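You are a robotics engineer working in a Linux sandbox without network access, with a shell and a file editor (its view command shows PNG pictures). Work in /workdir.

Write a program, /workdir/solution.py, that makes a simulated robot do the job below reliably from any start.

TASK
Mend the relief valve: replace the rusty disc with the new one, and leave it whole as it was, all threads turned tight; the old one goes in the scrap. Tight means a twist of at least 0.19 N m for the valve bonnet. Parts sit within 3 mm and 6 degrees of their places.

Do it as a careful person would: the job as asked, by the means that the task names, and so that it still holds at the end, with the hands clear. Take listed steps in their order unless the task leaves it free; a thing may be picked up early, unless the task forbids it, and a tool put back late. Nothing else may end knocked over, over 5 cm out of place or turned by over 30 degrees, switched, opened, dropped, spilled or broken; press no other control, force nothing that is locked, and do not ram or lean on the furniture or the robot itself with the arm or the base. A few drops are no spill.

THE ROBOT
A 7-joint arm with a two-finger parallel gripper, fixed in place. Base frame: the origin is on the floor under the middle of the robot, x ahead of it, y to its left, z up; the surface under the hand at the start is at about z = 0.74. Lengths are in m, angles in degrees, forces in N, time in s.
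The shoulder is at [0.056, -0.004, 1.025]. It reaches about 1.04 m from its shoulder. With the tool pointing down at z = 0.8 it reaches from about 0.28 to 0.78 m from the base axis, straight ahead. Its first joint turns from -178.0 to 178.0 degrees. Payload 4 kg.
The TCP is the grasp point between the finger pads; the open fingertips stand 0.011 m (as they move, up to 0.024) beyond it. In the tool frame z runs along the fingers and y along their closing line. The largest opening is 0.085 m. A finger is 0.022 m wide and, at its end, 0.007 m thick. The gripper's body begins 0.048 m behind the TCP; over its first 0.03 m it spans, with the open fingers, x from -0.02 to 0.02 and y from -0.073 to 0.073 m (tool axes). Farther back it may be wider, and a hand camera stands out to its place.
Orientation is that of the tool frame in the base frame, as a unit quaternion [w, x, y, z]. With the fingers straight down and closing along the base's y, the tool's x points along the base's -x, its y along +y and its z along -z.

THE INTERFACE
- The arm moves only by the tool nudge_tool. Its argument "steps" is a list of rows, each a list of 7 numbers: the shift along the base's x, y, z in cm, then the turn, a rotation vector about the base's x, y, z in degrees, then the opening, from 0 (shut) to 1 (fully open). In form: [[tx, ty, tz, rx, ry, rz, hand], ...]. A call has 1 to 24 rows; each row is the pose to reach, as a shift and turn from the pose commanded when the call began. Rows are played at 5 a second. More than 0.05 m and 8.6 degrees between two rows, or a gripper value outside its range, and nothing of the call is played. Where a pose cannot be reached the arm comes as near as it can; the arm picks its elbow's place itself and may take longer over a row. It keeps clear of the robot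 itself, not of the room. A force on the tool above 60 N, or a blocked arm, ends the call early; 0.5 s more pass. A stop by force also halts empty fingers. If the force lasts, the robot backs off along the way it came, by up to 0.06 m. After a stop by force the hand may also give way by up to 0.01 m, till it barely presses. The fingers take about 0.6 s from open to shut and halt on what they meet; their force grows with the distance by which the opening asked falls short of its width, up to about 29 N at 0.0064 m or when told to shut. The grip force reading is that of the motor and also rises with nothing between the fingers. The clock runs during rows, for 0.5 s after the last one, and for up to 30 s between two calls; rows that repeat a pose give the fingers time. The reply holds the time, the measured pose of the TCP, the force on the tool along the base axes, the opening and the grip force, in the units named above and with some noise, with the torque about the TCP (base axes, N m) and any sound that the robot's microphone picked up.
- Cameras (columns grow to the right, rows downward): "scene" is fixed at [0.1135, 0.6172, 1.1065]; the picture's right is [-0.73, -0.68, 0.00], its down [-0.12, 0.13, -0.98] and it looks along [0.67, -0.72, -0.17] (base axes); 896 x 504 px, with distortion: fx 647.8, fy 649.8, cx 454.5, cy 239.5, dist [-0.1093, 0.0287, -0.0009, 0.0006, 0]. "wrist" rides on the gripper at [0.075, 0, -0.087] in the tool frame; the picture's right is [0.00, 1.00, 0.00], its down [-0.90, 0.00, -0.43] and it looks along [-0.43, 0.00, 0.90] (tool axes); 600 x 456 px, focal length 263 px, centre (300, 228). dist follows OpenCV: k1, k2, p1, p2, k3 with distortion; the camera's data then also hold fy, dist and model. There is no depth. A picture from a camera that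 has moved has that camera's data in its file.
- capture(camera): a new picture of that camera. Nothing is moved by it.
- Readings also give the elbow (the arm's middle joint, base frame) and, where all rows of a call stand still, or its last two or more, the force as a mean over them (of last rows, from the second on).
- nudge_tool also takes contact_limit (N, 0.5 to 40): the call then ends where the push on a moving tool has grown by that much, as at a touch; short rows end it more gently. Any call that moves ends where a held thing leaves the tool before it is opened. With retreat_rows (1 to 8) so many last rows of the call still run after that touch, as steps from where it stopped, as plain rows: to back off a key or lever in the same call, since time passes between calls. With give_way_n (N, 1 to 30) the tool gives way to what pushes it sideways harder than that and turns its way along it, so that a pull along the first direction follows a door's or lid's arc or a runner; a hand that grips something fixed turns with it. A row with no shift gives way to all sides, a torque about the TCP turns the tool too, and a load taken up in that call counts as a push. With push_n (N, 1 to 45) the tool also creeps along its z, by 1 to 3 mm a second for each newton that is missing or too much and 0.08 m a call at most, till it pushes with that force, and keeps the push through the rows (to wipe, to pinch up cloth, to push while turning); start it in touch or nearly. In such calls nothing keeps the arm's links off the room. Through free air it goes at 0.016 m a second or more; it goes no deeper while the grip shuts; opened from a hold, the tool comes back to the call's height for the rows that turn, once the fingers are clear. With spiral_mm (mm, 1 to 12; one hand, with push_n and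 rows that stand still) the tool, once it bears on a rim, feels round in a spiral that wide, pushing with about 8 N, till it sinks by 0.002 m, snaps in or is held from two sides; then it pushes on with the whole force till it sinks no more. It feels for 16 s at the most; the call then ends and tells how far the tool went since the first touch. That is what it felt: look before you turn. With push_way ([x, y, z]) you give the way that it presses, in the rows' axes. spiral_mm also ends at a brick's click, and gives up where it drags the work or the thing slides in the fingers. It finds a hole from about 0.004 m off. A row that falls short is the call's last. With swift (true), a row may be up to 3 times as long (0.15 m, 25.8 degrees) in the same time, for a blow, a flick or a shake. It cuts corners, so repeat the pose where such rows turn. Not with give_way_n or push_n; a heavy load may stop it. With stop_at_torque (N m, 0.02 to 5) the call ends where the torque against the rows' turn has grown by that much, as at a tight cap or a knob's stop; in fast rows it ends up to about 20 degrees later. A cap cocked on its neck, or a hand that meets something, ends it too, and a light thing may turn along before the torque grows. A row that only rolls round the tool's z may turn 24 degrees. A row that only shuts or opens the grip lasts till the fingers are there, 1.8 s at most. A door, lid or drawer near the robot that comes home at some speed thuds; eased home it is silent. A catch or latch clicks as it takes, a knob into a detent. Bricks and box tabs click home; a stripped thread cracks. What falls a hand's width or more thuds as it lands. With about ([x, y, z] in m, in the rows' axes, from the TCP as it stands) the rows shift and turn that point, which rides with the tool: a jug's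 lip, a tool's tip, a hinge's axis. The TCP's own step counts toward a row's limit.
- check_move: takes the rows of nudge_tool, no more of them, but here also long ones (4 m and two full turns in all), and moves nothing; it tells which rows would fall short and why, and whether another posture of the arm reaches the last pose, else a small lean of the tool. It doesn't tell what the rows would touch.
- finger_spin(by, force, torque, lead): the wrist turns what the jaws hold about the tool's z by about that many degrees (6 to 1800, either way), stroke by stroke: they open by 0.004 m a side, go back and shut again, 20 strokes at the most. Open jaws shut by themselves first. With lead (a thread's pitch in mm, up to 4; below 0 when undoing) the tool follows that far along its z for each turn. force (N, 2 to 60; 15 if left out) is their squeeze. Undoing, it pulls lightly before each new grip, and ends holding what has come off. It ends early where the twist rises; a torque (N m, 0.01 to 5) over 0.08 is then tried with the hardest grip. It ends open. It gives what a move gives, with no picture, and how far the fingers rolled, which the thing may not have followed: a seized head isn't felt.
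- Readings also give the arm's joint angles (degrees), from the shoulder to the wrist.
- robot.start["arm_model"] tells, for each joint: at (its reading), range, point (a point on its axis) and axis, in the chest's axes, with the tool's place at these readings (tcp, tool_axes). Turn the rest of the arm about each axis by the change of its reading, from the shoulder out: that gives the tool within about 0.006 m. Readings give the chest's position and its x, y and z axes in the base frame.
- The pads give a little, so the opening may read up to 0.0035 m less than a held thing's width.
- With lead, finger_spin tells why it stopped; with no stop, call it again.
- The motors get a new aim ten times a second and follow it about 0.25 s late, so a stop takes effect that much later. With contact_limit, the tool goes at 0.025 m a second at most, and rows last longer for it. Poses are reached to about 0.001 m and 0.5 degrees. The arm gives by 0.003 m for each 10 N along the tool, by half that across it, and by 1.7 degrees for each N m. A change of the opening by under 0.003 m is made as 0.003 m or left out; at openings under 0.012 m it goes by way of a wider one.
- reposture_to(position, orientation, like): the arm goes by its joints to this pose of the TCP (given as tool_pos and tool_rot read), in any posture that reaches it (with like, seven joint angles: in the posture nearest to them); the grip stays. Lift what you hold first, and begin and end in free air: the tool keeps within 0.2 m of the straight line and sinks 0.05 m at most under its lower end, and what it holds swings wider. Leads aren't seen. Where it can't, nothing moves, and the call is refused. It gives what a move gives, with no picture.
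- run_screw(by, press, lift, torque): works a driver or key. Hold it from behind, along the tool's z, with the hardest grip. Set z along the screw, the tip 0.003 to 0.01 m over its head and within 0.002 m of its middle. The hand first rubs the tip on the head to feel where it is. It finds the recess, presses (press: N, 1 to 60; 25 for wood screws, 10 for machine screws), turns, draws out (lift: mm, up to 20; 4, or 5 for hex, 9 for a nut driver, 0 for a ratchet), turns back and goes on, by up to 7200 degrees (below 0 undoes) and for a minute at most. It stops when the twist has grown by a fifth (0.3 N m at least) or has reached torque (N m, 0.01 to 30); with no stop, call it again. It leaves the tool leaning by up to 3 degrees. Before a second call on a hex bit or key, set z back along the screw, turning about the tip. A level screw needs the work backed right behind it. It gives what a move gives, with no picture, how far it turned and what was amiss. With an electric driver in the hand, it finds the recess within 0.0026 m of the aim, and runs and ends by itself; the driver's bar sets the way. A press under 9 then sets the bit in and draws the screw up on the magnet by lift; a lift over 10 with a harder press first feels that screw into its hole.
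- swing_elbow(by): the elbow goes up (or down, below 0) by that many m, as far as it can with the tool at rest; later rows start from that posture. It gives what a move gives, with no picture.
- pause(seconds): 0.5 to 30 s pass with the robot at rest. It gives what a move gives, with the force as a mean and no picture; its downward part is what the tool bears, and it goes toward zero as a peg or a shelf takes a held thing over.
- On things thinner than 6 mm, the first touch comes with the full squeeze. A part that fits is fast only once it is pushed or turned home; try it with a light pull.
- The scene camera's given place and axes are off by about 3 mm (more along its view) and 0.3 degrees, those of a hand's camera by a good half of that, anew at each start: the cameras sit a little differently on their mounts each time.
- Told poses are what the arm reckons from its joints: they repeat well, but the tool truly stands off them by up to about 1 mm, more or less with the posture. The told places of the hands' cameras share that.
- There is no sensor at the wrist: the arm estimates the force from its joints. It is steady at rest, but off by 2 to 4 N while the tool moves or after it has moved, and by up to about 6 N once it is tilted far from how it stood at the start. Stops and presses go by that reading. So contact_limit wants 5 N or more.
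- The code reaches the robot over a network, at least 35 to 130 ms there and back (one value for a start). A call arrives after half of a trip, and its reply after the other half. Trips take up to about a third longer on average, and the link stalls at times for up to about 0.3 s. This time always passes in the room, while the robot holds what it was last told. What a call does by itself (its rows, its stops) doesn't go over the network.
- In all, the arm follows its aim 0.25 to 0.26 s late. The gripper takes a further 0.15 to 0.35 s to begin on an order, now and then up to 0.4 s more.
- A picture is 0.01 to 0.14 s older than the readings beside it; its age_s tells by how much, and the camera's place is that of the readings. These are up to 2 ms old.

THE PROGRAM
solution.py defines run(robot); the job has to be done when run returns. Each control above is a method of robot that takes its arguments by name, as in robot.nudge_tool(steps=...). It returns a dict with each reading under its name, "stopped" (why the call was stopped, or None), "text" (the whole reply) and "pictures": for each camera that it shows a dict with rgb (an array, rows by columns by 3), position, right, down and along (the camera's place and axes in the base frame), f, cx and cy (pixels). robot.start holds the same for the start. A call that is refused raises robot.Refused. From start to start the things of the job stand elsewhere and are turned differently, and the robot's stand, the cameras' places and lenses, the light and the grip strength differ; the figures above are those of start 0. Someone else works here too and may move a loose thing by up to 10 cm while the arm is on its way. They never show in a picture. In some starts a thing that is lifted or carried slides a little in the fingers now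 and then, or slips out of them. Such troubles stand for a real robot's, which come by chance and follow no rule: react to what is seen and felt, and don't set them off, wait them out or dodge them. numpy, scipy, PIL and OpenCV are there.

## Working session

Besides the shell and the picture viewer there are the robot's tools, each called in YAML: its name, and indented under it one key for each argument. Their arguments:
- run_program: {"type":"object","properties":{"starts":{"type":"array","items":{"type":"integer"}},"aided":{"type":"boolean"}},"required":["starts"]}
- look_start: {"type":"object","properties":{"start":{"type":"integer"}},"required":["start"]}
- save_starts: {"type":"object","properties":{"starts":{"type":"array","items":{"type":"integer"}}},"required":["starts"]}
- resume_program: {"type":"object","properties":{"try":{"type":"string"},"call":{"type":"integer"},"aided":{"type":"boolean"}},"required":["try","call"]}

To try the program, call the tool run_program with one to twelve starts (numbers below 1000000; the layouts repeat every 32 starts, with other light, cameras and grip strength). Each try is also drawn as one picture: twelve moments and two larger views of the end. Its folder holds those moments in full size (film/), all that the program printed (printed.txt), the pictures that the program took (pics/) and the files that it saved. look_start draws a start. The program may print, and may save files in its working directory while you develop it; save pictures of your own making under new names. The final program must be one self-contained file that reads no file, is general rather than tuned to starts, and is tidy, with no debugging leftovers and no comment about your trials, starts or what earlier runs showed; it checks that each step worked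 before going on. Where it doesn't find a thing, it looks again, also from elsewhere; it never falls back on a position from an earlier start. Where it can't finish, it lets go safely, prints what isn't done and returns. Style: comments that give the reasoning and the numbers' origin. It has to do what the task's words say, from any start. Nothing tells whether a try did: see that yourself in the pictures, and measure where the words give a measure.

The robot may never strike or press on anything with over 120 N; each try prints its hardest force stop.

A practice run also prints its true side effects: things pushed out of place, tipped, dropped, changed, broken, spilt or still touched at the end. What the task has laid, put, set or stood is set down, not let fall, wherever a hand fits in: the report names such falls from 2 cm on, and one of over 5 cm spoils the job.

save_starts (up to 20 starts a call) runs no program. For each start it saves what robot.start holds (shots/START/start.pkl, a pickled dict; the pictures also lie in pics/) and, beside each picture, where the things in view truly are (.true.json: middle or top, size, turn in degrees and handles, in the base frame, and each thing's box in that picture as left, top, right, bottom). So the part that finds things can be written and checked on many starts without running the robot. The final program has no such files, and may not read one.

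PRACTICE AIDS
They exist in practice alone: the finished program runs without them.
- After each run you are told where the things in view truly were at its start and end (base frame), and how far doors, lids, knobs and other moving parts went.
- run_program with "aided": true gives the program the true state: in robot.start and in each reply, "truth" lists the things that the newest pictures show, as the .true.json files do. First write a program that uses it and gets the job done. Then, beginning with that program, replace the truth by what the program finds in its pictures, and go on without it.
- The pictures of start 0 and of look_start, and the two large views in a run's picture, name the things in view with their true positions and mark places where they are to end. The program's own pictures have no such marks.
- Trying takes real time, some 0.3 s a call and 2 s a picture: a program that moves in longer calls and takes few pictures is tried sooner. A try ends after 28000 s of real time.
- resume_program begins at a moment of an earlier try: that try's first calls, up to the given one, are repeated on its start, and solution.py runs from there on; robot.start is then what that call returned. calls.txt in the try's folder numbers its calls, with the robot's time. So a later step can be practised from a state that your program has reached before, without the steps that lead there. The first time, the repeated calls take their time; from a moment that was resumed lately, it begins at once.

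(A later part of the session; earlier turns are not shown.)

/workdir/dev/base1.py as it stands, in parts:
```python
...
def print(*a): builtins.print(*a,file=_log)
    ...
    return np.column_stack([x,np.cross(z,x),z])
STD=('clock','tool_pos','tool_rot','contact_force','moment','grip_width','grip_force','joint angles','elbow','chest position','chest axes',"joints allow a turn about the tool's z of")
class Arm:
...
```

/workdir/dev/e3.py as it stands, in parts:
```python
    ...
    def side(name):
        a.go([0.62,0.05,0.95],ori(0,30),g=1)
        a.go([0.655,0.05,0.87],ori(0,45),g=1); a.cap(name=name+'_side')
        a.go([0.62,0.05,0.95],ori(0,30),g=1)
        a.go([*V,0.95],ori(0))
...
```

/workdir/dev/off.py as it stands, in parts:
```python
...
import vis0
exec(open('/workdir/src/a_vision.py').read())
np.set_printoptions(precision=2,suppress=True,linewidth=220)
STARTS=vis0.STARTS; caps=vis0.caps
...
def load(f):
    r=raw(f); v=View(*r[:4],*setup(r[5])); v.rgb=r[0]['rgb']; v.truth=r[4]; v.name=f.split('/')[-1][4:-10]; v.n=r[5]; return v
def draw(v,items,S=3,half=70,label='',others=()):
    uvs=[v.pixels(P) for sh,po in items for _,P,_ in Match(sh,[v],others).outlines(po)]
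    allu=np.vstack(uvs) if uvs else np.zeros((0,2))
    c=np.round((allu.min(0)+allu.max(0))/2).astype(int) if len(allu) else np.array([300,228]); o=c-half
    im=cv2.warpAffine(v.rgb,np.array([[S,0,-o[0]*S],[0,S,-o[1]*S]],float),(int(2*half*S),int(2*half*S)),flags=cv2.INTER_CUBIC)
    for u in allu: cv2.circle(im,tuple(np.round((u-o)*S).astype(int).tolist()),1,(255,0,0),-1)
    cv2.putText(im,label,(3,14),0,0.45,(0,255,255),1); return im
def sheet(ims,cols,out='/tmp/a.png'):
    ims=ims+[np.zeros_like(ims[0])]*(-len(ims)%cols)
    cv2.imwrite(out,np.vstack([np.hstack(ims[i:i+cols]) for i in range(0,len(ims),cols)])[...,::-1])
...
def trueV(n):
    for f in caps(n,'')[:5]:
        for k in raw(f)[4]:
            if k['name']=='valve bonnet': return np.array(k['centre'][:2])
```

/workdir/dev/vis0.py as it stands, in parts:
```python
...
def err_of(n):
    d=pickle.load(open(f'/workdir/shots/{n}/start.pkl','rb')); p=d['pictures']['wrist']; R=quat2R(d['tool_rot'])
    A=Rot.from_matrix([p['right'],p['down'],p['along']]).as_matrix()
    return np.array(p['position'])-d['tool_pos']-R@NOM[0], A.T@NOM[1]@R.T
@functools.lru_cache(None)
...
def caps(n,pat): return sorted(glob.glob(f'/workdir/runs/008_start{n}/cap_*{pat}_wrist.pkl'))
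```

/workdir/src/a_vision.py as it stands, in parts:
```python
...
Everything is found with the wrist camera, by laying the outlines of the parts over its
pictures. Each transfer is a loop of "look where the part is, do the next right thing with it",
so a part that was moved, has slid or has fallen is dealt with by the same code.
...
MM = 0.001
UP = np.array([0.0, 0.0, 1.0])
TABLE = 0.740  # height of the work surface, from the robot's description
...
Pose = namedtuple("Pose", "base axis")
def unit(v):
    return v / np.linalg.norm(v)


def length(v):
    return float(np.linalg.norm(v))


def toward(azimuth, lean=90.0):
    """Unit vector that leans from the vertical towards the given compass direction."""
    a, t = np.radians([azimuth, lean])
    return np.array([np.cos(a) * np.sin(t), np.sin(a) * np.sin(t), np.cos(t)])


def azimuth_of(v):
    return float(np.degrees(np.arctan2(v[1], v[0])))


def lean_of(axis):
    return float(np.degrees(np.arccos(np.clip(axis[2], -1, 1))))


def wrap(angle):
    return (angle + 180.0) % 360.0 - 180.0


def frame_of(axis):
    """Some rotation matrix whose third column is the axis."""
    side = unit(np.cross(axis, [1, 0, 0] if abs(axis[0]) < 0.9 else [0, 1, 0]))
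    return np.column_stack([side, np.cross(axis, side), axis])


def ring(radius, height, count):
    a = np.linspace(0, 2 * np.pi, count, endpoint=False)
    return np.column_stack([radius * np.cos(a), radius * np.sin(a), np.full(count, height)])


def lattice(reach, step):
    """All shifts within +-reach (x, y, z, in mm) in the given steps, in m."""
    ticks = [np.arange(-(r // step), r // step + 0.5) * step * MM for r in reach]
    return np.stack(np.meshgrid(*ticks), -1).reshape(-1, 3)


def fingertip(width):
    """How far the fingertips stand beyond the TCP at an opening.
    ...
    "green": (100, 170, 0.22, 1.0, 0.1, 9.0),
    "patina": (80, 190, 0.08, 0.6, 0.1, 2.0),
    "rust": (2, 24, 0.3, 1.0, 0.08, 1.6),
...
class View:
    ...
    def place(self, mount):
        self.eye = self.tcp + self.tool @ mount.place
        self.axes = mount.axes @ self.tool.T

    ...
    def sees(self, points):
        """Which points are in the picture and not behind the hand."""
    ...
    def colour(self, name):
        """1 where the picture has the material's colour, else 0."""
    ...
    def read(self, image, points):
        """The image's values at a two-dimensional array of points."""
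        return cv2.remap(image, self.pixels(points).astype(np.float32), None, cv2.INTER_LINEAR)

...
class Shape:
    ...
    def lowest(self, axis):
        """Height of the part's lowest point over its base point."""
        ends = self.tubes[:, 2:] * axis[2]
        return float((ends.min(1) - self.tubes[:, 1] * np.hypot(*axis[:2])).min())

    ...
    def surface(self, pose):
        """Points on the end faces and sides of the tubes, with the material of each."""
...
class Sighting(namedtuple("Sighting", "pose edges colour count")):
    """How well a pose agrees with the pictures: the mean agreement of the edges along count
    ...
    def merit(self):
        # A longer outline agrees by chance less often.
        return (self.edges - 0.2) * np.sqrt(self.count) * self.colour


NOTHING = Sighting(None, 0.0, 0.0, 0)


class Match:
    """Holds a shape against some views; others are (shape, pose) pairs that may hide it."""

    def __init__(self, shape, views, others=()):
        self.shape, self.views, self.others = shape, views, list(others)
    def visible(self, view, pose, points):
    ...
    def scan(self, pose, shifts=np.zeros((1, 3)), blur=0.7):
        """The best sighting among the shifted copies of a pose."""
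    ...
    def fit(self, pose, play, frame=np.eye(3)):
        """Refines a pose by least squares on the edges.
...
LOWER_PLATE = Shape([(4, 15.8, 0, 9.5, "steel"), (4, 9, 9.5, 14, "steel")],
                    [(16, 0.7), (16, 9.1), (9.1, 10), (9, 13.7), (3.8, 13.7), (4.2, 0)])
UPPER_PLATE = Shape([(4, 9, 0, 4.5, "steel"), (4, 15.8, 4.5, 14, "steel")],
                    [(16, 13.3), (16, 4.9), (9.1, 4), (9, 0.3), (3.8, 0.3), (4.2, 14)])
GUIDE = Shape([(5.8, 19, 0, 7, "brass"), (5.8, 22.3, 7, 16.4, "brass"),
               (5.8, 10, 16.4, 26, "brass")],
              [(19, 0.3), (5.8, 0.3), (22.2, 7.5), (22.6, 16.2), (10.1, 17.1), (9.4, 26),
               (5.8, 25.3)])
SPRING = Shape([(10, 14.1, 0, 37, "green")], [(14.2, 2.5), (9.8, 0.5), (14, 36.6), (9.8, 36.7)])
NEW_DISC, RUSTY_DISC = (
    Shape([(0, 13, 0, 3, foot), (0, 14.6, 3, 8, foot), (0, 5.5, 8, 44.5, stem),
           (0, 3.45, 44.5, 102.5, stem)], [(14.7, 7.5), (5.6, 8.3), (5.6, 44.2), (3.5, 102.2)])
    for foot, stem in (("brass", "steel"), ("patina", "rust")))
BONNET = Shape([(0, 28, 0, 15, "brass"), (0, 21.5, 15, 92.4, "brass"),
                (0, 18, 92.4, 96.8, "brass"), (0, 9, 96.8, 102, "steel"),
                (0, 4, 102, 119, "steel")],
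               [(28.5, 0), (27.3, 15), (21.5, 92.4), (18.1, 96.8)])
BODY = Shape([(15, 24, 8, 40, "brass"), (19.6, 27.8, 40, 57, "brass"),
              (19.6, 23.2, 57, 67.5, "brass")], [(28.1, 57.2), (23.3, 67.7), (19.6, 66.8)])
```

```bash
cd /workdir && cat > /tmp/t.py <<'E'
exec(open('/workdir/dev/off.py').read())
ims=[]
for n in STARTS:
    for nm in ('old_pre','old_down'):
        if not caps(n,nm): continue
        v=load(caps(n,nm)[0]); z=0.784 if nm=='old_pre' else 0.744
        m=Match(RUSTY_DISC,[v],[(BODY,Pose(np.array([*trueV(n),TABLE]),UP))]); s=m.fit(m.scan(Pose(np.array([*v.tcp[:2],z]),UP),lattice((4,4,0),0.5)).pose,(3,3,.05,.05,.05,.05))
        P,M=RUSTY_DISC.surface(s.pose); ok=m.visible(v,s.pose,P); out=''
        for mat in ('patina','rust'):
            h=v.read(v.hsv,P[ok&(M==mat)][None])[0]; out+=f' {mat} n{len(h)} share {v.read(v.colour(mat),P[ok&(M==mat)][None]).mean():.2f} {np.quantile(h,[.25,.5,.75],axis=0).T.round(2).tolist()}'
        print(n,nm,re.sub(r'(\.\d\d)\d+',r'\1',out))
        im=draw(v,[(RUSTY_DISC,s.pose)],S=2,half=90,label=f'{n} {s.edges:.2f} {s.colour:.2f}')
        ims.append(im)
sheet(ims[:18],6)
E
python3 /tmp/t.py
```

```text
0 old_pre  patina n21 share 0.45 [[45.24, 67.77, 121.34], [0.15, 0.2, 0.32], [0.25, 0.36, 0.41]] rust n21 share 0.86 [[17.78, 18.7, 19.19], [0.42, 0.5, 0.52], [0.43, 0.49, 0.56]]
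0 old_down  patina n24 share 0.48 [[30.61, 60.47, 116.18], [0.17, 0.21, 0.29], [0.63, 0.67, 0.71]] rust n21 share 0.96 [[12.37, 15.83, 16.22], [0.49, 0.57, 0.59], [0.68, 0.72, 0.77]]
1 old_pre  patina n22 share 0.32 [[34.54, 65.18, 110.79], [0.18, 0.31, 0.58], [0.16, 0.26, 0.37]] rust n21 share 0.78 [[16.2, 17.76, 18.45], [0.33, 0.43, 0.51], [0.6, 0.69, 0.76]]
1 old_down  patina n24 share 0.38 [[24.79, 38.21, 114.03], [0.16, 0.21, 0.32], [0.48, 0.52, 0.62]] rust n21 share 0.95 [[12.05, 16.24, 17.26], [0.47, 0.52, 0.54], [0.72, 0.79, 0.9]]
2 old_pre  patina n24 share 0.32 [[33.69, 70.65, 104.32], [0.2, 0.28, 0.58], [0.14, 0.22, 0.32]] rust n21 share 0.91 [[16.32, 16.89, 18.44], [0.38, 0.44, 0.49], [0.57, 0.7, 0.8]]
2 old_down  patina n24 share 0.42 [[29.57, 49.51, 115.17], [0.19, 0.21, 0.28], [0.58, 0.64, 0.71]] rust n21 share 0.96 [[11.94, 15.76, 16.78], [0.45, 0.51, 0.57], [0.79, 0.87, 1.05]]
4 old_pre  patina n24 share 0.42 [[40.11, 66.42, 102.83], [0.17, 0.24, 0.42], [0.19, 0.31, 0.38]] rust n20 share 0.88 [[18.66, 19.35, 20.21], [0.41, 0.49, 0.52], [0.42, 0.51, 0.56]]
4 old_down  patina n24 share 0.43 [[30.04, 54.39, 113.25], [0.19, 0.21, 0.28], [0.6, 0.66, 0.67]] rust n20 share 0.94 [[13.49, 15.86, 16.99], [0.44, 0.55, 0.61], [0.62, 0.68, 0.75]]
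5 old_pre  patina n24 share 0.40 [[43.33, 61.8, 113.78], [0.15, 0.25, 0.4], [0.23, 0.34, 0.42]] rust n21 share 0.88 [[17.18, 18.55, 19.38], [0.38, 0.48, 0.51], [0.44, 0.51, 0.56]]
5 old_down  patina n24 share 0.39 [[26.16, 52.43, 117.68], [0.19, 0.22, 0.32], [0.58, 0.64, 0.67]] rust n21 share 0.92 [[12.81, 15.95, 16.34], [0.45, 0.56, 0.61], [0.63, 0.67, 0.73]]
6 old_pre  patina n19 share 0.47 [[51.28, 69.11, 112.19], [0.15, 0.19, 0.31], [0.24, 0.3, 0.43]] rust n21 share 0.93 [[16.9, 17.84, 19.25], [0.41, 0.47, 0.5], [0.49, 0.59, 0.63]]
6 old_down  patina n24 share 0.39 [[21.55, 42.94, 117.61], [0.19, 0.23, 0.33], [0.56, 0.64, 0.67]] rust n21 share 0.95 [[12.24, 14.67, 15.88], [0.46, 0.56, 0.6], [0.62, 0.68, 0.72]]
7 old_pre  patina n24 share 0.35 [[42.44, 60.0, 110.95], [0.15, 0.27, 0.4], [0.27, 0.34, 0.43]] rust n21 share 0.76 [[17.07, 17.97, 18.77], [0.33, 0.48, 0.52], [0.47, 0.56, 0.63]]
7 old_down  patina n24 share 0.38 [[26.19, 44.1, 111.68], [0.19, 0.22, 0.32], [0.64, 0.7, 0.74]] rust n21 share 0.91 [[12.12, 15.14, 15.97], [0.46, 0.56, 0.59], [0.69, 0.73, 0.83]]
8 old_pre  patina n22 share 0.38 [[35.56, 48.92, 118.71], [0.16, 0.34, 0.52], [0.2, 0.3, 0.43]] rust n19 share 0.80 [[17.9, 18.81, 19.27], [0.4, 0.47, 0.52], [0.44, 0.52, 0.6]]
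8 old_down  patina n24 share 0.38 [[19.84, 28.77, 115.88], [0.19, 0.28, 0.36], [0.6, 0.64, 0.68]] rust n18 share 0.93 [[13.71, 15.49, 17.11], [0.41, 0.53, 0.58], [0.59, 0.65, 0.7]]
10 old_pre  patina n22 share 0.44 [[39.85, 60.05, 117.52], [0.15, 0.24, 0.4], [0.29, 0.41, 0.51]] rust n21 share 0.84 [[17.67, 18.4, 19.22], [0.35, 0.48, 0.5], [0.49, 0.59, 0.63]]
10 old_down  patina n24 share 0.41 [[28.75, 49.11, 119.46], [0.18, 0.22, 0.29], [0.69, 0.76, 0.78]] rust n21 share 0.91 [[12.54, 14.94, 16.05], [0.46, 0.54, 0.59], [0.73, 0.79, 0.88]]
12 old_pre  patina n22 share 0.42 [[45.54, 68.59, 111.37], [0.15, 0.21, 0.39], [0.22, 0.33, 0.38]] rust n20 share 0.89 [[17.6, 18.31, 19.03], [0.36, 0.45, 0.5], [0.45, 0.56, 0.6]]
12 old_down  patina n24 share 0.42 [[26.04, 43.99, 116.22], [0.18, 0.23, 0.32], [0.57, 0.63, 0.66]] rust n20 share 0.94 [[12.78, 15.57, 16.69], [0.43, 0.54, 0.58], [0.63, 0.69, 0.75]]
19 old_pre  patina n24 share 0.37 [[35.55, 49.95, 109.1], [0.17, 0.35, 0.51], [0.18, 0.28, 0.38]] rust n19 share 0.87 [[17.28, 18.02, 18.64], [0.42, 0.48, 0.51], [0.44, 0.5, 0.57]]
19 old_down  patina n24 share 0.41 [[26.24, 43.03, 112.24], [0.18, 0.23, 0.32], [0.58, 0.63, 0.66]] rust n18 share 0.95 [[14.16, 15.86, 16.93], [0.42, 0.54, 0.6], [0.61, 0.68, 0.7]]
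```

View /tmp/a.png

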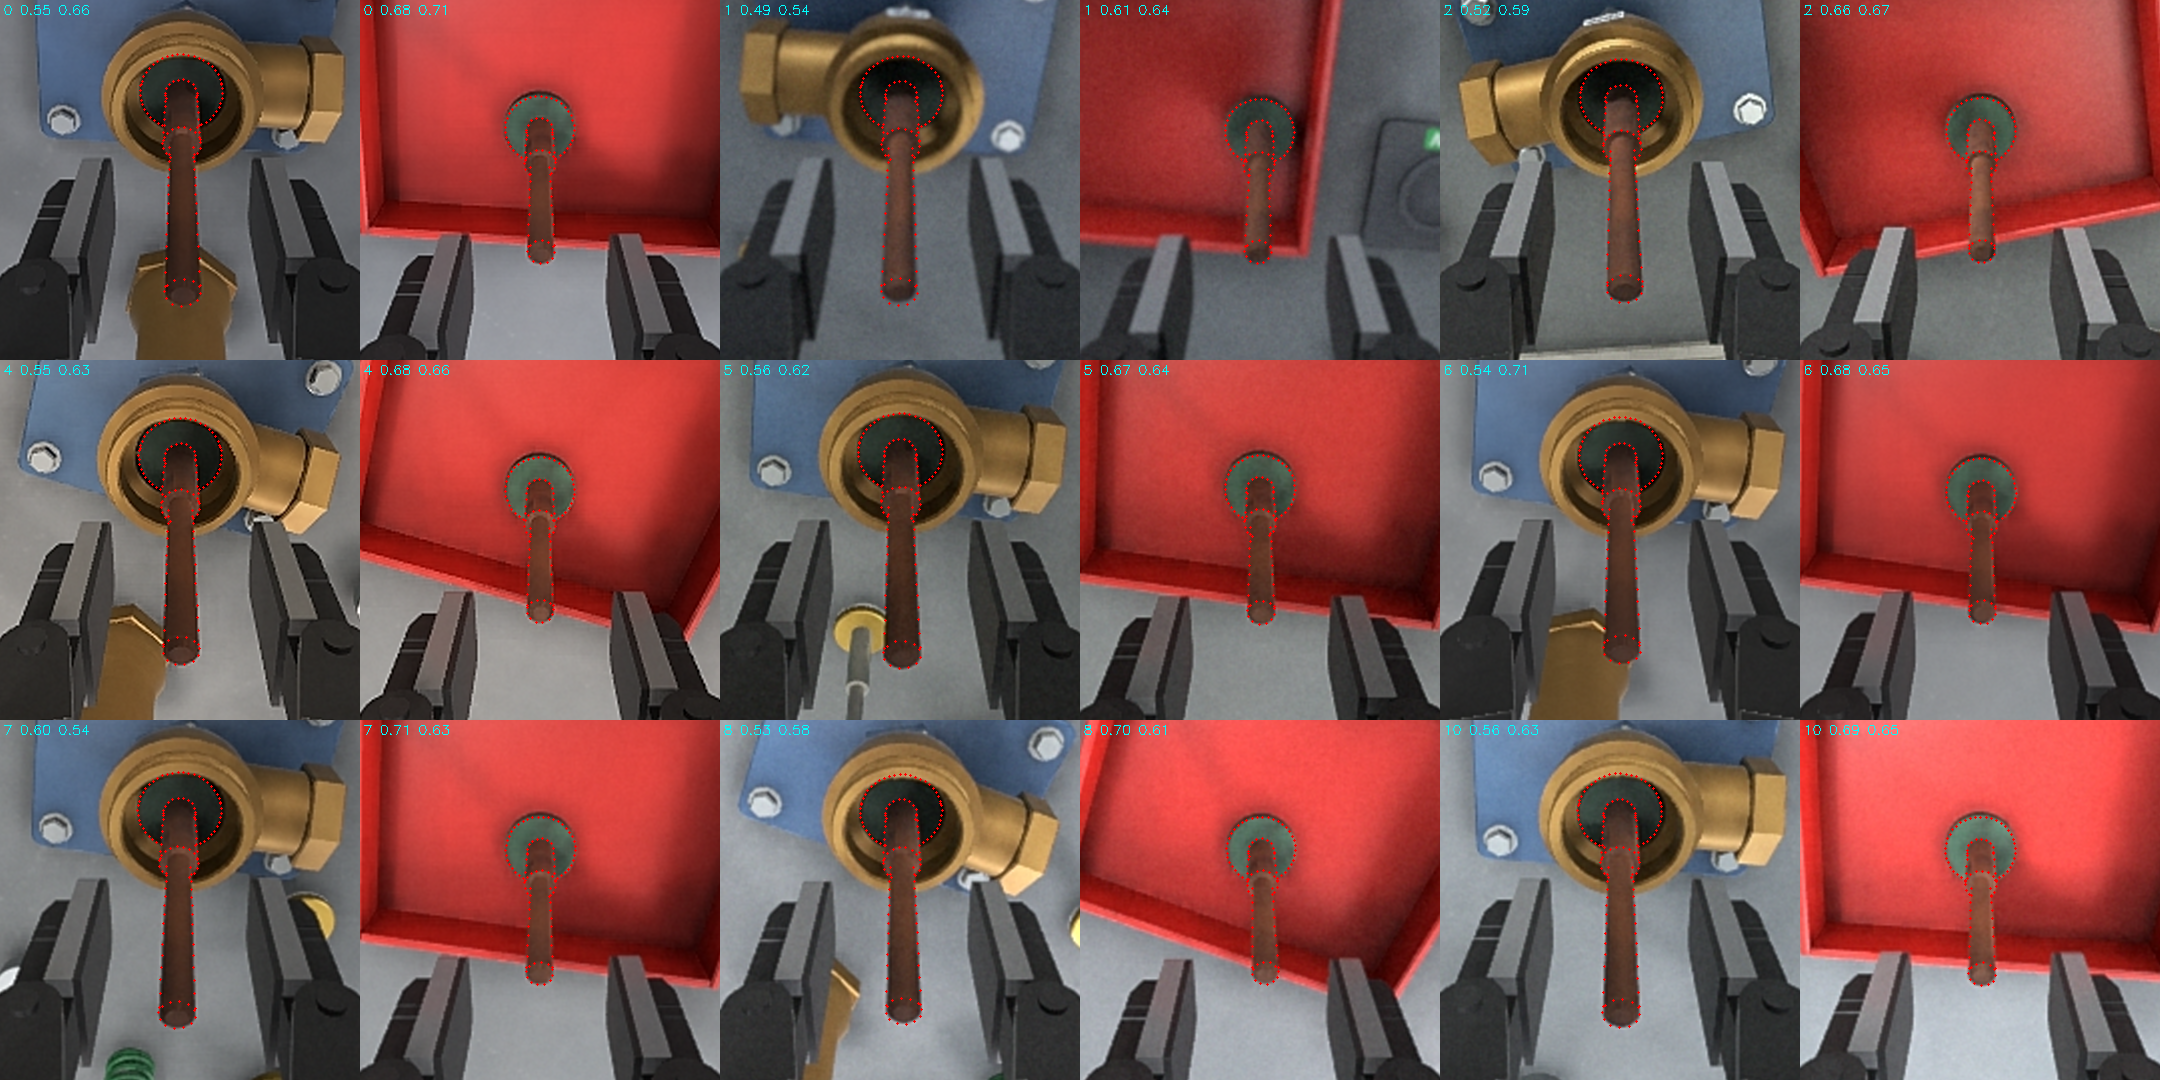

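```bash
cd /workdir && sed -i 's/"patina": (80, 190, 0.08, 0.6, 0.1, 2.0)/"patina": (20, 190, 0.08, 0.6, 0.08, 2.0)/' src/a_vision.py && cat > src/b_arm.py <<'E'


# --------------------------------------------------------------------------------------------
# The arm
# --------------------------------------------------------------------------------------------

class Upset(Exception):
    """Something is not as it was believed to be; looking again may sort it out."""


class GiveUp(Exception):
    """The job can't be finished."""


SHOULDER = np.array([0.06, 0.0, 1.025])
FULL_OPENING = 0.085
PAD = 0.011  # half the width of a finger
TOUCH = 7.0  # N; the force reading wanders by up to 4 N while the arm moves


def heading_of(point):
    return azimuth_of(point - SHOULDER)


def near_heading(yaw, point):
    """The same yaw, counted so that the last joint is within half a turn of its middle."""
    return heading_of(point) + wrap(yaw - heading_of(point))


class Hand(namedtuple("Hand", "tcp yaw tilt")):
    """A pose of the hand with its closing line level. The camera is on the side that yaw
    points to, and tilt swings the fingers from straight down towards that side."""

    @property
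    def axes(self):
        x, z = toward(self.yaw, 90 - self.tilt), toward(self.yaw, 180 - self.tilt)
        return np.column_stack([x, np.cross(z, x), z])

    def shifted(self, shift):
        return self._replace(tcp=self.tcp + shift)

    def raised(self, height):
        return self.shifted(height * UP)

    def between(self, other, share):
        return Hand(*(a + share * (b - a) for a, b in zip(self, other)))

    def reachable(self):
        """With the elbow up. By the arm's model the upper arm is 0.421 long, the forearm 0.314
        and the hand 0.310, and the wrist bends by 117 and rolls by 175 degrees at most."""
        fingers = self.axes[:, 2]
        wrist = self.tcp - 0.310 * fingers - SHOULDER
        span = length(wrist)
        if not 0.28 < span < 0.718 or abs(self.yaw - heading_of(self.tcp)) > 150:
            return False
        droop = np.degrees(np.arccos((span ** 2 + 0.314 ** 2 - 0.421 ** 2) / (2 * span * 0.314)))
        forearm = toward(azimuth_of(wrist), lean_of(wrist / span) + droop)
        return forearm @ fingers > np.cos(np.radians(110))

    def balls(self, width):
        """Balls (x, y, z, radius) that cover the hand; the first eight are its fingers' ends."""
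        tip, pad = fingertip(width) / MM, width / 2 / MM
        paired = [(5.5, pad + 3.5, tip - 5.5, 5.5), (-5.5, pad + 3.5, tip - 5.5, 5.5),
                  (4, pad + 5, tip - 18, 7.5), (-4, pad + 5, tip - 18, 7.5),
                  (0, pad + 8, tip - 32, 13), (0, pad + 14, tip - 48, 18),
                  (0, pad / 2 + 34, -54, 21), (0, 46, -80, 22), (0, 14, -68, 22)]
        balls = [(x, side * y, z, r) for x, y, z, r in paired for side in (1, -1)]
        balls += [(80, 0, -100, 22), (50, 0, -105, 20), (60, 0, -158, 25), (-47, 0, -100, 22)]
        balls += [(0, 0, z, 44) for z in range(-110, -320, -40)]  # wrist
        balls = np.array(balls) * MM
        return np.column_stack([self.tcp + balls[:, :3] @ self.axes.T, balls[:, 3]])

    def headroom(self, width):
        """Heights of the lowest fingertip corner, and of the lowest point of the rest."""
        tilt = np.radians(self.tilt)
        corner = self.tcp[2] - fingertip(width) * np.cos(tilt) - PAD * abs(np.sin(tilt))
        balls = self.balls(width)[8:]
        return corner, (balls[:, 2] - balls[:, 3]).min()


class Arm:
    """Moves the hand. Rows count from the commanded pose, so that is kept track of in aim."""

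    def __init__(self, robot):
        self.robot = robot
        self.opening = FULL_OPENING
        self.read(robot.start)
        self.resync()

    def read(self, reply):
        w, x, y, z = reply["tool_rot"]
        self.tool = Rotation.from_quat([x, y, z, w]).as_matrix()
        self.tcp, self.width = np.array(reply["tool_pos"]), reply["grip_width"]
        self.text = reply["text"]
        return reply["stopped"]

    def resync(self):
        yaw = near_heading(azimuth_of(self.tool[:, 1]) + 90, self.tcp)
        tilt = np.degrees(np.arctan2(self.tool[2, 0], -self.tool[2, 2]))
        self.aim, self.aim_axes = Hand(self.tcp, yaw, tilt), self.tool

    def play(self, rows, end, **options):
        """Plays rows that lead to the pose end. False if the asked-for touch or torque came."""
        steps = [[float(x) for x in (*100 * shift, *turn, self.opening / FULL_OPENING)]
                 for shift, turn in rows]
        stopped = self.read(self.robot.nudge_tool(steps=steps, **options))
        if stopped and "row's line" in stopped:
            way = rows[-1][0]
            self.aim = self.aim.shifted(way * ((self.tcp - self.aim.tcp) @ way) / (way @ way))
        elif stopped or "out of reach" in self.text:
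            self.resync()
        else:
            self.aim, self.aim_axes = end, end.axes
        if stopped and "asked" not in stopped:
            raise Upset(stopped)
        if not stopped and length(self.aim.tcp - end.tcp) > 5 * MM:
            raise Upset("the pose is out of reach")
        return not stopped

    def follow(self, path, **options):
        """Moves through the poses, five a second. False at a touch."""
        for first in range(0, len(path), 22):  # at 8 degrees a row, less than half a turn
            piece = path[first:first + 22]
            rows = [(hand.tcp - self.aim.tcp,
                     Rotation.from_matrix(hand.axes @ self.aim_axes.T).as_rotvec(degrees=True))
                    for hand in piece]
            if not self.play(rows, piece[-1], **options):
                return False
        return True

    def go(self, hand, step=0.03, **options):
        """Moves straight to a pose, by step a row. False at a touch."""
        turn = np.hypot(hand.yaw - self.aim.yaw, hand.tilt - self.aim.tilt)
        count = int(max(length(hand.tcp - self.aim.tcp) / step, turn / 7)) + 1
        return self.follow([self.aim.between(hand, (k + 1) / count) for k in range(count)],
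                           **options)

    def feel(self, shift, step):
        """Shifts the hand until it touches something. False if it did.

        The force reading can jump by itself, so a touch has to come twice at the same place.
        """
        goal, last = self.aim.shifted(shift), None
        while not self.go(goal, step, contact_limit=TOUCH):
            if last is not None and (self.tcp - last) @ unit(shift) < 0.7 * MM:
                return False
            last = self.tcp
        return True

    def centre(self, point, target):
        """Brings a point of the tool frame over the target. A move ends up to 1 mm off, but the
        readings are steady to 0.1 mm, so the rest is made up for."""
        for _ in range(4):
            miss = (target - self.tcp - self.tool @ point) * [1, 1, 0]
            if length(miss) < 0.25 * MM:
                return
            self.follow([self.aim.shifted(miss)] * 2)

    def roll(self, by, rise=0.0, step=23.0, **options):
        """Turns the upright hand about the vertical. False if the asked-for torque came."""
        count = int(abs(by) / step) + 1
        rows = [(rise * UP * (k + 1) / count, by * UP * (k + 1) / count) for k in range(count)]
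        return self.play(rows, self.aim.raised(rise)._replace(yaw=self.aim.yaw + by), **options)

    def open(self, width):
        self.opening = float(np.clip(width, 0, FULL_OPENING))
        self.play([(np.zeros(3), np.zeros(3))], self.aim)

    def grip(self, width):
        """Shuts the fingers on something of that width; True if they met it.

        9 mm short of the width gives the full force, and should the part go, the fingers won't
        snap on to the stem inside it.
        """
        self.open(width - 9 * MM if width > 21 * MM else 0.0)
        return self.holds(width)

    def holds(self, width):
        # The pads give, so the opening may read up to 3.5 mm less.
        return -4.5 * MM < self.width - width < 3 * MM

    def reposture(self, hand):
        """Goes to a pose with the elbow up and the last joint in the middle of its range."""
        x, y, z, w = Rotation.from_matrix(hand.axes).as_quat().tolist()
        try:
            self.read(self.robot.reposture_to(position=hand.tcp.tolist(), orientation=[w, x, y, z],
                                              like=[heading_of(hand.tcp), 40, 0, 60, 0, 80, 0]))
            self.resync()
        except self.robot.Refused:
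            self.go(hand)

    def wait(self, seconds):
        self.read(self.robot.pause(seconds=seconds))

    def shoot(self):
        """A wrist picture, with the hand's pose and opening read at rest just before it."""
        self.wait(0.5)
        picture = self.robot.capture(camera="wrist")["pictures"]["wrist"]
        return picture, self.tcp, self.tool, self.width
E
cat > src/c_bench.py <<'E'


# --------------------------------------------------------------------------------------------
# What stands where on the table
# --------------------------------------------------------------------------------------------

class Part:
    """A loose part. All figures are in mm and measured on the parts.

    seat: height of its base over the table when it is in the valve.
    top: for a grip from above, where on the axis it is pinched, how low the fingertips may go,
        and its width there.
    side: where it is pinched when it has fallen (near its centre of mass), and its width there.
    rests: the leans at which it can lie on a table; the second is on its side.
    """

    def __init__(self, name, shape, seat, top, side, rests):
        self.name, self.shape, self.seat, self.rests = name, shape, TABLE + seat * MM, rests
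        self.top, self.side = np.multiply(top, MM), np.multiply(side, MM)
        self.pose = None  # where it was last seen or put
        self.found = False  # whether it is believed to be there still
        self.ghosts = []  # places where it seemed to be, but the fingers met nothing

    def middle(self, pose=None):
        pose = pose or self.pose
        return pose.base + self.side[0] * pose.axis

    def resting(self, point, axis, support=TABLE):
        """The pose in which it rests on the support with its middle over the point."""
        base = point - self.side[0] * axis
        return Pose(np.array([base[0], base[1], support - self.shape.lowest(axis)]), axis)

    def support(self, pose=None):
        pose = pose or self.pose
        return pose.base[2] + self.shape.lowest(pose.axis)

    def points(self, pose):
        """Points on its hull."""
        local = [ring(outer, z, 8) for _, outer, low, high in self.shape.tubes
                 for z in np.linspace(low, high, int((high - low) / 0.02) + 2)]
        local.append([[0, 0, 0], [0, 0, self.shape.height]])
        return pose.base + np.vstack(local) @ frame_of(pose.axis).T

    def posts(self):
        """Upright cylinders (x, y, radius, top) that cover it."""
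        base, axis = self.pose
        return [(*(base + z * axis)[:2], outer, (base + z * axis)[2] + outer * np.hypot(*axis[:2]))
                for _, outer, low, high in self.shape.tubes
                for z in np.linspace(low, high, int((high - low) / 0.015) + 2)]


CELL = 0.005
# The part of the table's plane that the arm can reach, and a little more.
GROUND = np.stack(np.meshgrid(np.arange(0.15, 1.15, CELL), np.arange(-0.8, 0.8, CELL), [TABLE],
                              indexing="ij"), -1)[:, :, 0]
TRAY_SIZE = np.array([0.16, 0.13])
TRAY_FLOOR, TRAY_RIM = TABLE + 0.004, TABLE + 0.030
CARD_HEIGHT = 0.27


def smooth(view):
    """1 where a view shows bare table: grey, and with no step of 2 % a pixel in brightness."""
    level = np.log(cv2.GaussianBlur(view.hsv[..., 2], (0, 0), 1.3) + 0.05)
    steep = np.hypot(*np.gradient(level)) > 0.02
    return view.colour("table") * ~steep


def votes(views, mask_of, points):
    """For a 2-D array of points: how many views show the mask there, and how many see it."""
    yes = seen = 0
    for view in views:
        visible = view.sees(points.reshape(-1, 3)).reshape(points.shape[:2])
        yes, seen = yes + visible * view.read(mask_of(view), points), seen + visible
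    return yes, seen


def largest(mask):
    labels, count = ndimage.label(mask)
    return labels == 1 + np.argmax(np.bincount(labels.ravel())[1:]) if count else mask


def heights_over(balls, posts):
    """For each ball and post, the ball's middle's distance beside and above the post."""
    beside = np.linalg.norm(balls[:, None, :2] - posts[:, :2], axis=2) - posts[:, 2]
    return beside, balls[:, 2:3] - posts[:, 3]


def clearance(balls, posts):
    """The least gap between balls and posts; what is clear can also be reached from above."""
    beside, above = heights_over(balls, posts)
    gap = np.where((beside > 0) & (above > 0), np.hypot(beside, above), np.maximum(beside, above))
    return float((gap - balls[:, 3:]).min())


class Bench:
    """The valve, the tray, the parts and whatever else is in the way."""

    def __init__(self):
        disc = dict(seat=44, top=(65, 47, 6.9), side=(30, 11), rests=(0, 96.5))
        self.rusty = Part("rusty disc", RUSTY_DISC, **disc)
        self.new = Part("new disc", NEW_DISC, **disc)
        self.stack = [
            Part("spindle guide", GUIDE, 60, (21.5, 17.5, 20), (11.7, 44.6), (0, 90, 65, 142, 180)),
            Part("lower spring plate", LOWER_PLATE, 88, (5, 1.2, 32), (5.5, 32), (0, 90, 180)),
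            Part("spring", SPRING, 97, (20, 6, 28.2), (18.5, 28.2), (0, 90)),
            Part("upper spring plate", UPPER_PLATE, 130, (9.2, 1.5, 32), (9.2, 32), (0, 90, 180))]
        self.bonnet = Part("bonnet", BONNET, 63, (72, 57, 43), (45, 43), (0, 94))
        self.parts = [self.rusty, self.new, *self.stack, self.bonnet]
        self.valve = None  # foot of the valve's axis
        self.tray = None  # middle of its floor, and its yaw
        self.fixed = []  # posts that cover the valve's body and the card

    def find_valve(self, views):
        """The bonnet is looked for over everything as blue as the valve's base plate; the
        valves printed on the card don't agree with its outline from several sides."""
        yes, seen = votes(views, lambda view: view.colour("blue"), GROUND)
        labels, count = ndimage.label(ndimage.binary_closing(yes > 0.4 * seen, iterations=3))
        match, best = Match(BONNET, views), NOTHING
        for label in range(1, count + 1):
            cells = GROUND[labels == label]
            if len(cells) * CELL ** 2 > 0.002:  # a fifth of the plate
                guess = Pose(cells.mean(0) + (BONNET_TIGHT - TABLE) * UP, UP)
                rough = match.scan(guess, lattice((50, 50, 0), 2), 1.5)
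                if rough.pose:
                    best = max(best, match.fit(rough.pose, SLIDING), key=lambda s: s.merit)
        return best.pose.base * [1, 1, 0] + TABLE * UP if best.good else None

    def find_tray(self, views):
        """Lays the tray's rectangle where it covers most red and least else. Hidden parts count
        for nothing, so the hand may cover some of it."""
        yes, seen = votes(views, lambda view: view.colour("red"), GROUND + 0.017 * UP)
        red = ((2 * yes - seen) / np.maximum(seen, 1)).astype(np.float32)
        offsets = np.stack(np.meshgrid(*[np.arange(-22, 23) * CELL] * 2, indexing="ij"), -1)
        best = (0.3 * TRAY_SIZE.prod() / CELL ** 2, None)
        for yaw in range(0, 180, 5):
            sides = np.stack([toward(yaw)[:2], toward(yaw + 90)[:2]], 1)
            inside = (np.abs(offsets @ sides) < TRAY_SIZE / 2).all(-1).astype(np.float32)
            cover = cv2.filter2D(red, -1, inside, borderType=cv2.BORDER_CONSTANT)
            if cover.max() > best[0]:
                middle = GROUND[np.unravel_index(cover.argmax(), cover.shape)]
                best = (cover.max(), (middle + (TRAY_FLOOR - TABLE) * UP, yaw))
        return best[1]

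    def map_table(self, views):
        """Notes where the table is bare, and where the valve's outlet and the card stand."""
        yes, seen = votes(views, smooth, GROUND)
        bare = largest(ndimage.binary_opening(yes > 0.45 * np.maximum(seen, 1), iterations=2))
        self.room = ndimage.distance_transform_edt(np.pad(bare, 1))[1:-1, 1:-1] * CELL
        self.fixed = [(*self.valve[:2], 0.031, TABLE + BODY.height)]
        # The outlet is where brass is seen 45 mm from the axis, 35 mm above the table.
        around = self.valve + ring(0.045, 0.035, 72)
        yes, seen = votes(views, lambda view: view.colour("brass"), around[None])
        share = ndimage.uniform_filter1d(yes[0] / np.maximum(seen[0], 1), 7, mode="wrap")
        self.fixed.append((*(0.2 * self.valve + 0.8 * around[share.argmax()])[:2], 0.021,
                           TABLE + 0.056))
        yes, _ = votes(views, lambda view: view.colour("paper"), GROUND)
        card = largest(ndimage.binary_opening((yes > 0.5) & ~bare, iterations=2))
        if card.sum() * CELL ** 2 > 0.003:
            hull = cv2.convexHull(np.argwhere(card)[:, ::-1].astype(np.int32))
            card = (cv2.fillConvexPoly(np.zeros(card.shape, np.uint8), hull, 1) > 0) & ~bare
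            # It leans away from the valve at about 60 degrees; take it as steeper still.
            away = np.linalg.norm(GROUND - self.valve, axis=2)
            top = TABLE + np.minimum(0.04 + 2.5 * (away - away[card].min()), CARD_HEIGHT)
            self.fixed += [(*GROUND[i, j, :2], 0.014, top[i, j])
                           for i, j in np.argwhere(card) if i % 4 == 0 and j % 4 == 0]
        self.table = ndimage.binary_fill_holes(ndimage.binary_closing(bare, iterations=8)) & ~card

    def seat_of(self, part):
        return Pose(self.valve + (part.seat - TABLE) * UP, UP)

    def off_axis(self, point):
        return length((point - self.valve)[:2])

    def in_valve(self, part):
        return self.off_axis(part.pose.base) < 0.01 and lean_of(part.pose.axis) < 20

    def in_tray(self, point, margin=0.0):
        middle, yaw = self.tray
        inside = np.abs((point - middle) @ np.stack([toward(yaw), toward(yaw + 90)], 1))
        return (inside < TRAY_SIZE / 2 - margin).all(-1)

    def others(self, part):
        return [p for p in self.parts if p is not part and p.found]

    def match(self, part, views):
        hiding = [(p.shape, p.pose) for p in self.others(part)] + [(BODY, Pose(self.valve, UP))]
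        return Match(part.shape, views, hiding)

    def posts(self, part=None):
        """Everything but the part, as upright cylinders (x, y, radius, top)."""
        middle, yaw = self.tray
        edge = np.linspace(-0.5, 0.5, 12)
        rim = [(a, b) for s in (-0.5, 0.5) for t in edge for a, b in ((s, t), (t, s))] * TRAY_SIZE
        rim = middle + rim @ np.stack([toward(yaw), toward(yaw + 90)])
        return np.array(self.fixed + [(x, y, 0.005, TRAY_RIM) for x, y, _ in rim]
                        + [post for other in self.others(part) for post in other.posts()])

    def spots(self, part):
        """Bare places for a part, nearest to the valve first.

        The hand is 0.146 wide at its knuckles and has the camera 0.1 to one side, so tall
        things need 0.13 between them and others; low ones only need room for the fingers.
        Tighter places follow after all the roomy ones.
        """
        points, room = GROUND[::2, ::2].reshape(-1, 3), self.room[::2, ::2].ravel()
        away = np.linalg.norm(points - self.valve, axis=1)
        ease = np.minimum.reduce([room / 0.05, away / 0.14,
                                  np.linalg.norm(points - self.tray[0], axis=1) / 0.16])
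        for other in self.others(part):
            need = 0.13 if max(part.shape.height, other.shape.height) > 0.05 else 0.08
            ease = np.minimum(ease, np.linalg.norm((points - other.middle())[:, :2], axis=1) / need)
        usable = (ease > 0.7) & (away < 0.5)
        return points[usable][np.argsort((away + 3 * np.maximum(1 - ease, 0))[usable])]

    def candidates(self, part, views):
        """Sightings of a part anywhere on the table and in any way it can rest, best first."""
        match, rough = self.match(part, views), []
        tubes = part.shape.tubes
        material = part.shape.materials[np.argmax(tubes[:, 3] > part.side[0])]

        def marked(view):
            return cv2.dilate(view.colour(material) * (1 - smooth(view)), np.ones((5, 5)))

        for lean in part.rests:
            lift = part.middle(part.resting(np.zeros(3), toward(0, lean)))[2] - TABLE
            yes, seen = votes(views, marked, GROUND + lift * UP)
            seeds = ndimage.binary_dilation(yes > 0.7 * np.maximum(seen, 1)) & self.table
            seeds = GROUND[seeds]
            # An outline hardly changes over 40 mm, so one per tile is shifted over its seeds.
            tiles = np.floor(seeds[:, :2] / 0.04)
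            for tile in np.unique(tiles, axis=0):
                places = seeds[(tiles == tile).all(1)]
                middle = places.mean(0)
                fine = lattice((2, 2, 0), 5 / 3)
                shifts = (places[:, None] - middle + fine).reshape(-1, 3)
                rough.append(max((match.scan(part.resting(middle, axis), shifts, 1.2)
                                  for axis in self.ways(part, lean)), key=lambda s: s.merit))
        rough = sorted((s for s in rough if self.possible(part, s)), key=lambda s: -s.merit)
        found = [self.refine(match, s.pose) for s in rough[:10]] + [self.on_stem(part, match)]
        found = sorted((s for s in found if self.possible(part, s)), key=lambda s: -s.merit)
        return [s for k, s in enumerate(found)
                if all(length(part.middle(s.pose) - part.middle(t.pose)) > 0.02 for t in found[:k])]

    @staticmethod
    def ways(part, lean):
        """Directions for the axis at that lean, so close that no end moves by over 10 mm."""
        arm = max(part.shape.height - part.side[0], part.shape.radius)
        count = int(2 * np.pi * arm / 0.01) if 0 < lean < 180 else 1
        return [toward(360 * k / count, lean) for k in range(count)]

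    @staticmethod
    def refine(match, pose):
        """Frees a resting pose: the part may lie on the base plate or lean against something."""
        near = match.scan(pose._replace(base=pose.base + 5 * MM * UP), lattice((7, 7, 6), 1.5))
        return match.fit(match.fit(near.pose, FREE).pose, FREE) if near.pose else NOTHING

    def on_stem(self, part, match):
        """The best sighting of the part on the valve's axis, at its seat or caught above it."""
        seat = self.seat_of(part)
        best = max((match.scan(seat._replace(base=seat.base + rise * UP), lattice((2, 2, 2), 1))
                    for rise in np.arange(0, 0.09, 0.005)), key=lambda s: s.merit)
        return match.fit(best.pose, FREE) if best.pose else NOTHING

    def possible(self, part, sighting):
        """Rules out weak sightings and those of something that is known to be there."""
        if sighting.merit <= 0:
            return False
        middle = part.middle(sighting.pose)
        taken = [p.middle() for p in self.others(part) if not self.in_valve(p)] + part.ghosts
        in_body = self.off_axis(middle) < 0.025 and middle[2] < TABLE + 0.045
        return not in_body and all(length(middle - place) > 0.012 for place in taken)

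    def identify(self, part, views, guess):
        """How a part lies, from close views of the place where it was sighted."""
        match = self.match(part, views)
        rough = [match.scan(part.resting(part.middle(guess), axis, TABLE + 4 * MM),
                            lattice((14, 14, 4), 2), 1.5)
                 for lean in part.rests for axis in self.ways(part, lean)]
        rough = sorted((s for s in rough if s.pose), key=lambda s: -s.merit)
        found = [self.refine(match, pose) for pose in [guess] + [s.pose for s in rough[:6]]]
        if self.off_axis(guess.base) < 0.02:
            found.append(self.on_stem(part, match))
        best = max((s for s in found if self.possible(part, s)), key=lambda s: s.merit,
                   default=NOTHING)
        if not best.good:
            return None
        pose = best.pose
        if part.shape is SPRING and pose.axis[2] < 0:  # both its ends are alike
            pose = Pose(pose.base + SPRING.height * pose.axis, -pose.axis)
        # Two views give a lean to some degrees and a height to about 1 mm. What comes that close
        # to a known way of resting is taken to rest so, which is more exact.
        lean = min(part.rests, key=lambda rest: abs(rest - lean_of(pose.axis)))
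        if abs(lean - lean_of(pose.axis)) > 6:
            return pose
        support = part.support(pose)
        support = min((TABLE, part.seat), key=lambda level: abs(level - support))
        if abs(support - part.support(pose)) > 2 * MM:
            support = part.support(pose)
        pose = part.resting(part.middle(pose), toward(azimuth_of(pose.axis), lean), support)
        return match.fit(pose, SLIDING).pose
E
python3 - <<'E'
import re
p='/workdir/src/a_vision.py'; s=open(p).read()
s=s.replace('''        return (self.edges - 0.2) * np.sqrt(self.count) * self.colour

''','''        return (self.edges - 0.2) * np.sqrt(self.count) * self.colour

    @property
    def good(self):
        return self.edges > 0.33 and self.colour > 0.45 and self.count >= 30

''')
s=s.replace('''NOTHING = Sighting(None, 0.0, 0.0, 0)
''','''NOTHING = Sighting(None, 0.0, 0.0, 0)

# How much play a fit has (see Match.fit). One view can't tell distance well, so a part that
# rests on something known is only let slide and turn on it.
SLIDING = (3, 3, 0.05, 0.05, 0.05, 5)
FREE = (4, 4, 4, 8, 8, 8)
''')
s+='''BONNET_TIGHT = TABLE + 0.0585  # height of the bonnet's lower end when it is screwed down
PITCH = 1.5 * MM  # of its thread, which is three turns long
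'''
open(p,'w').write(s)
E
```

```text
(no output)
```

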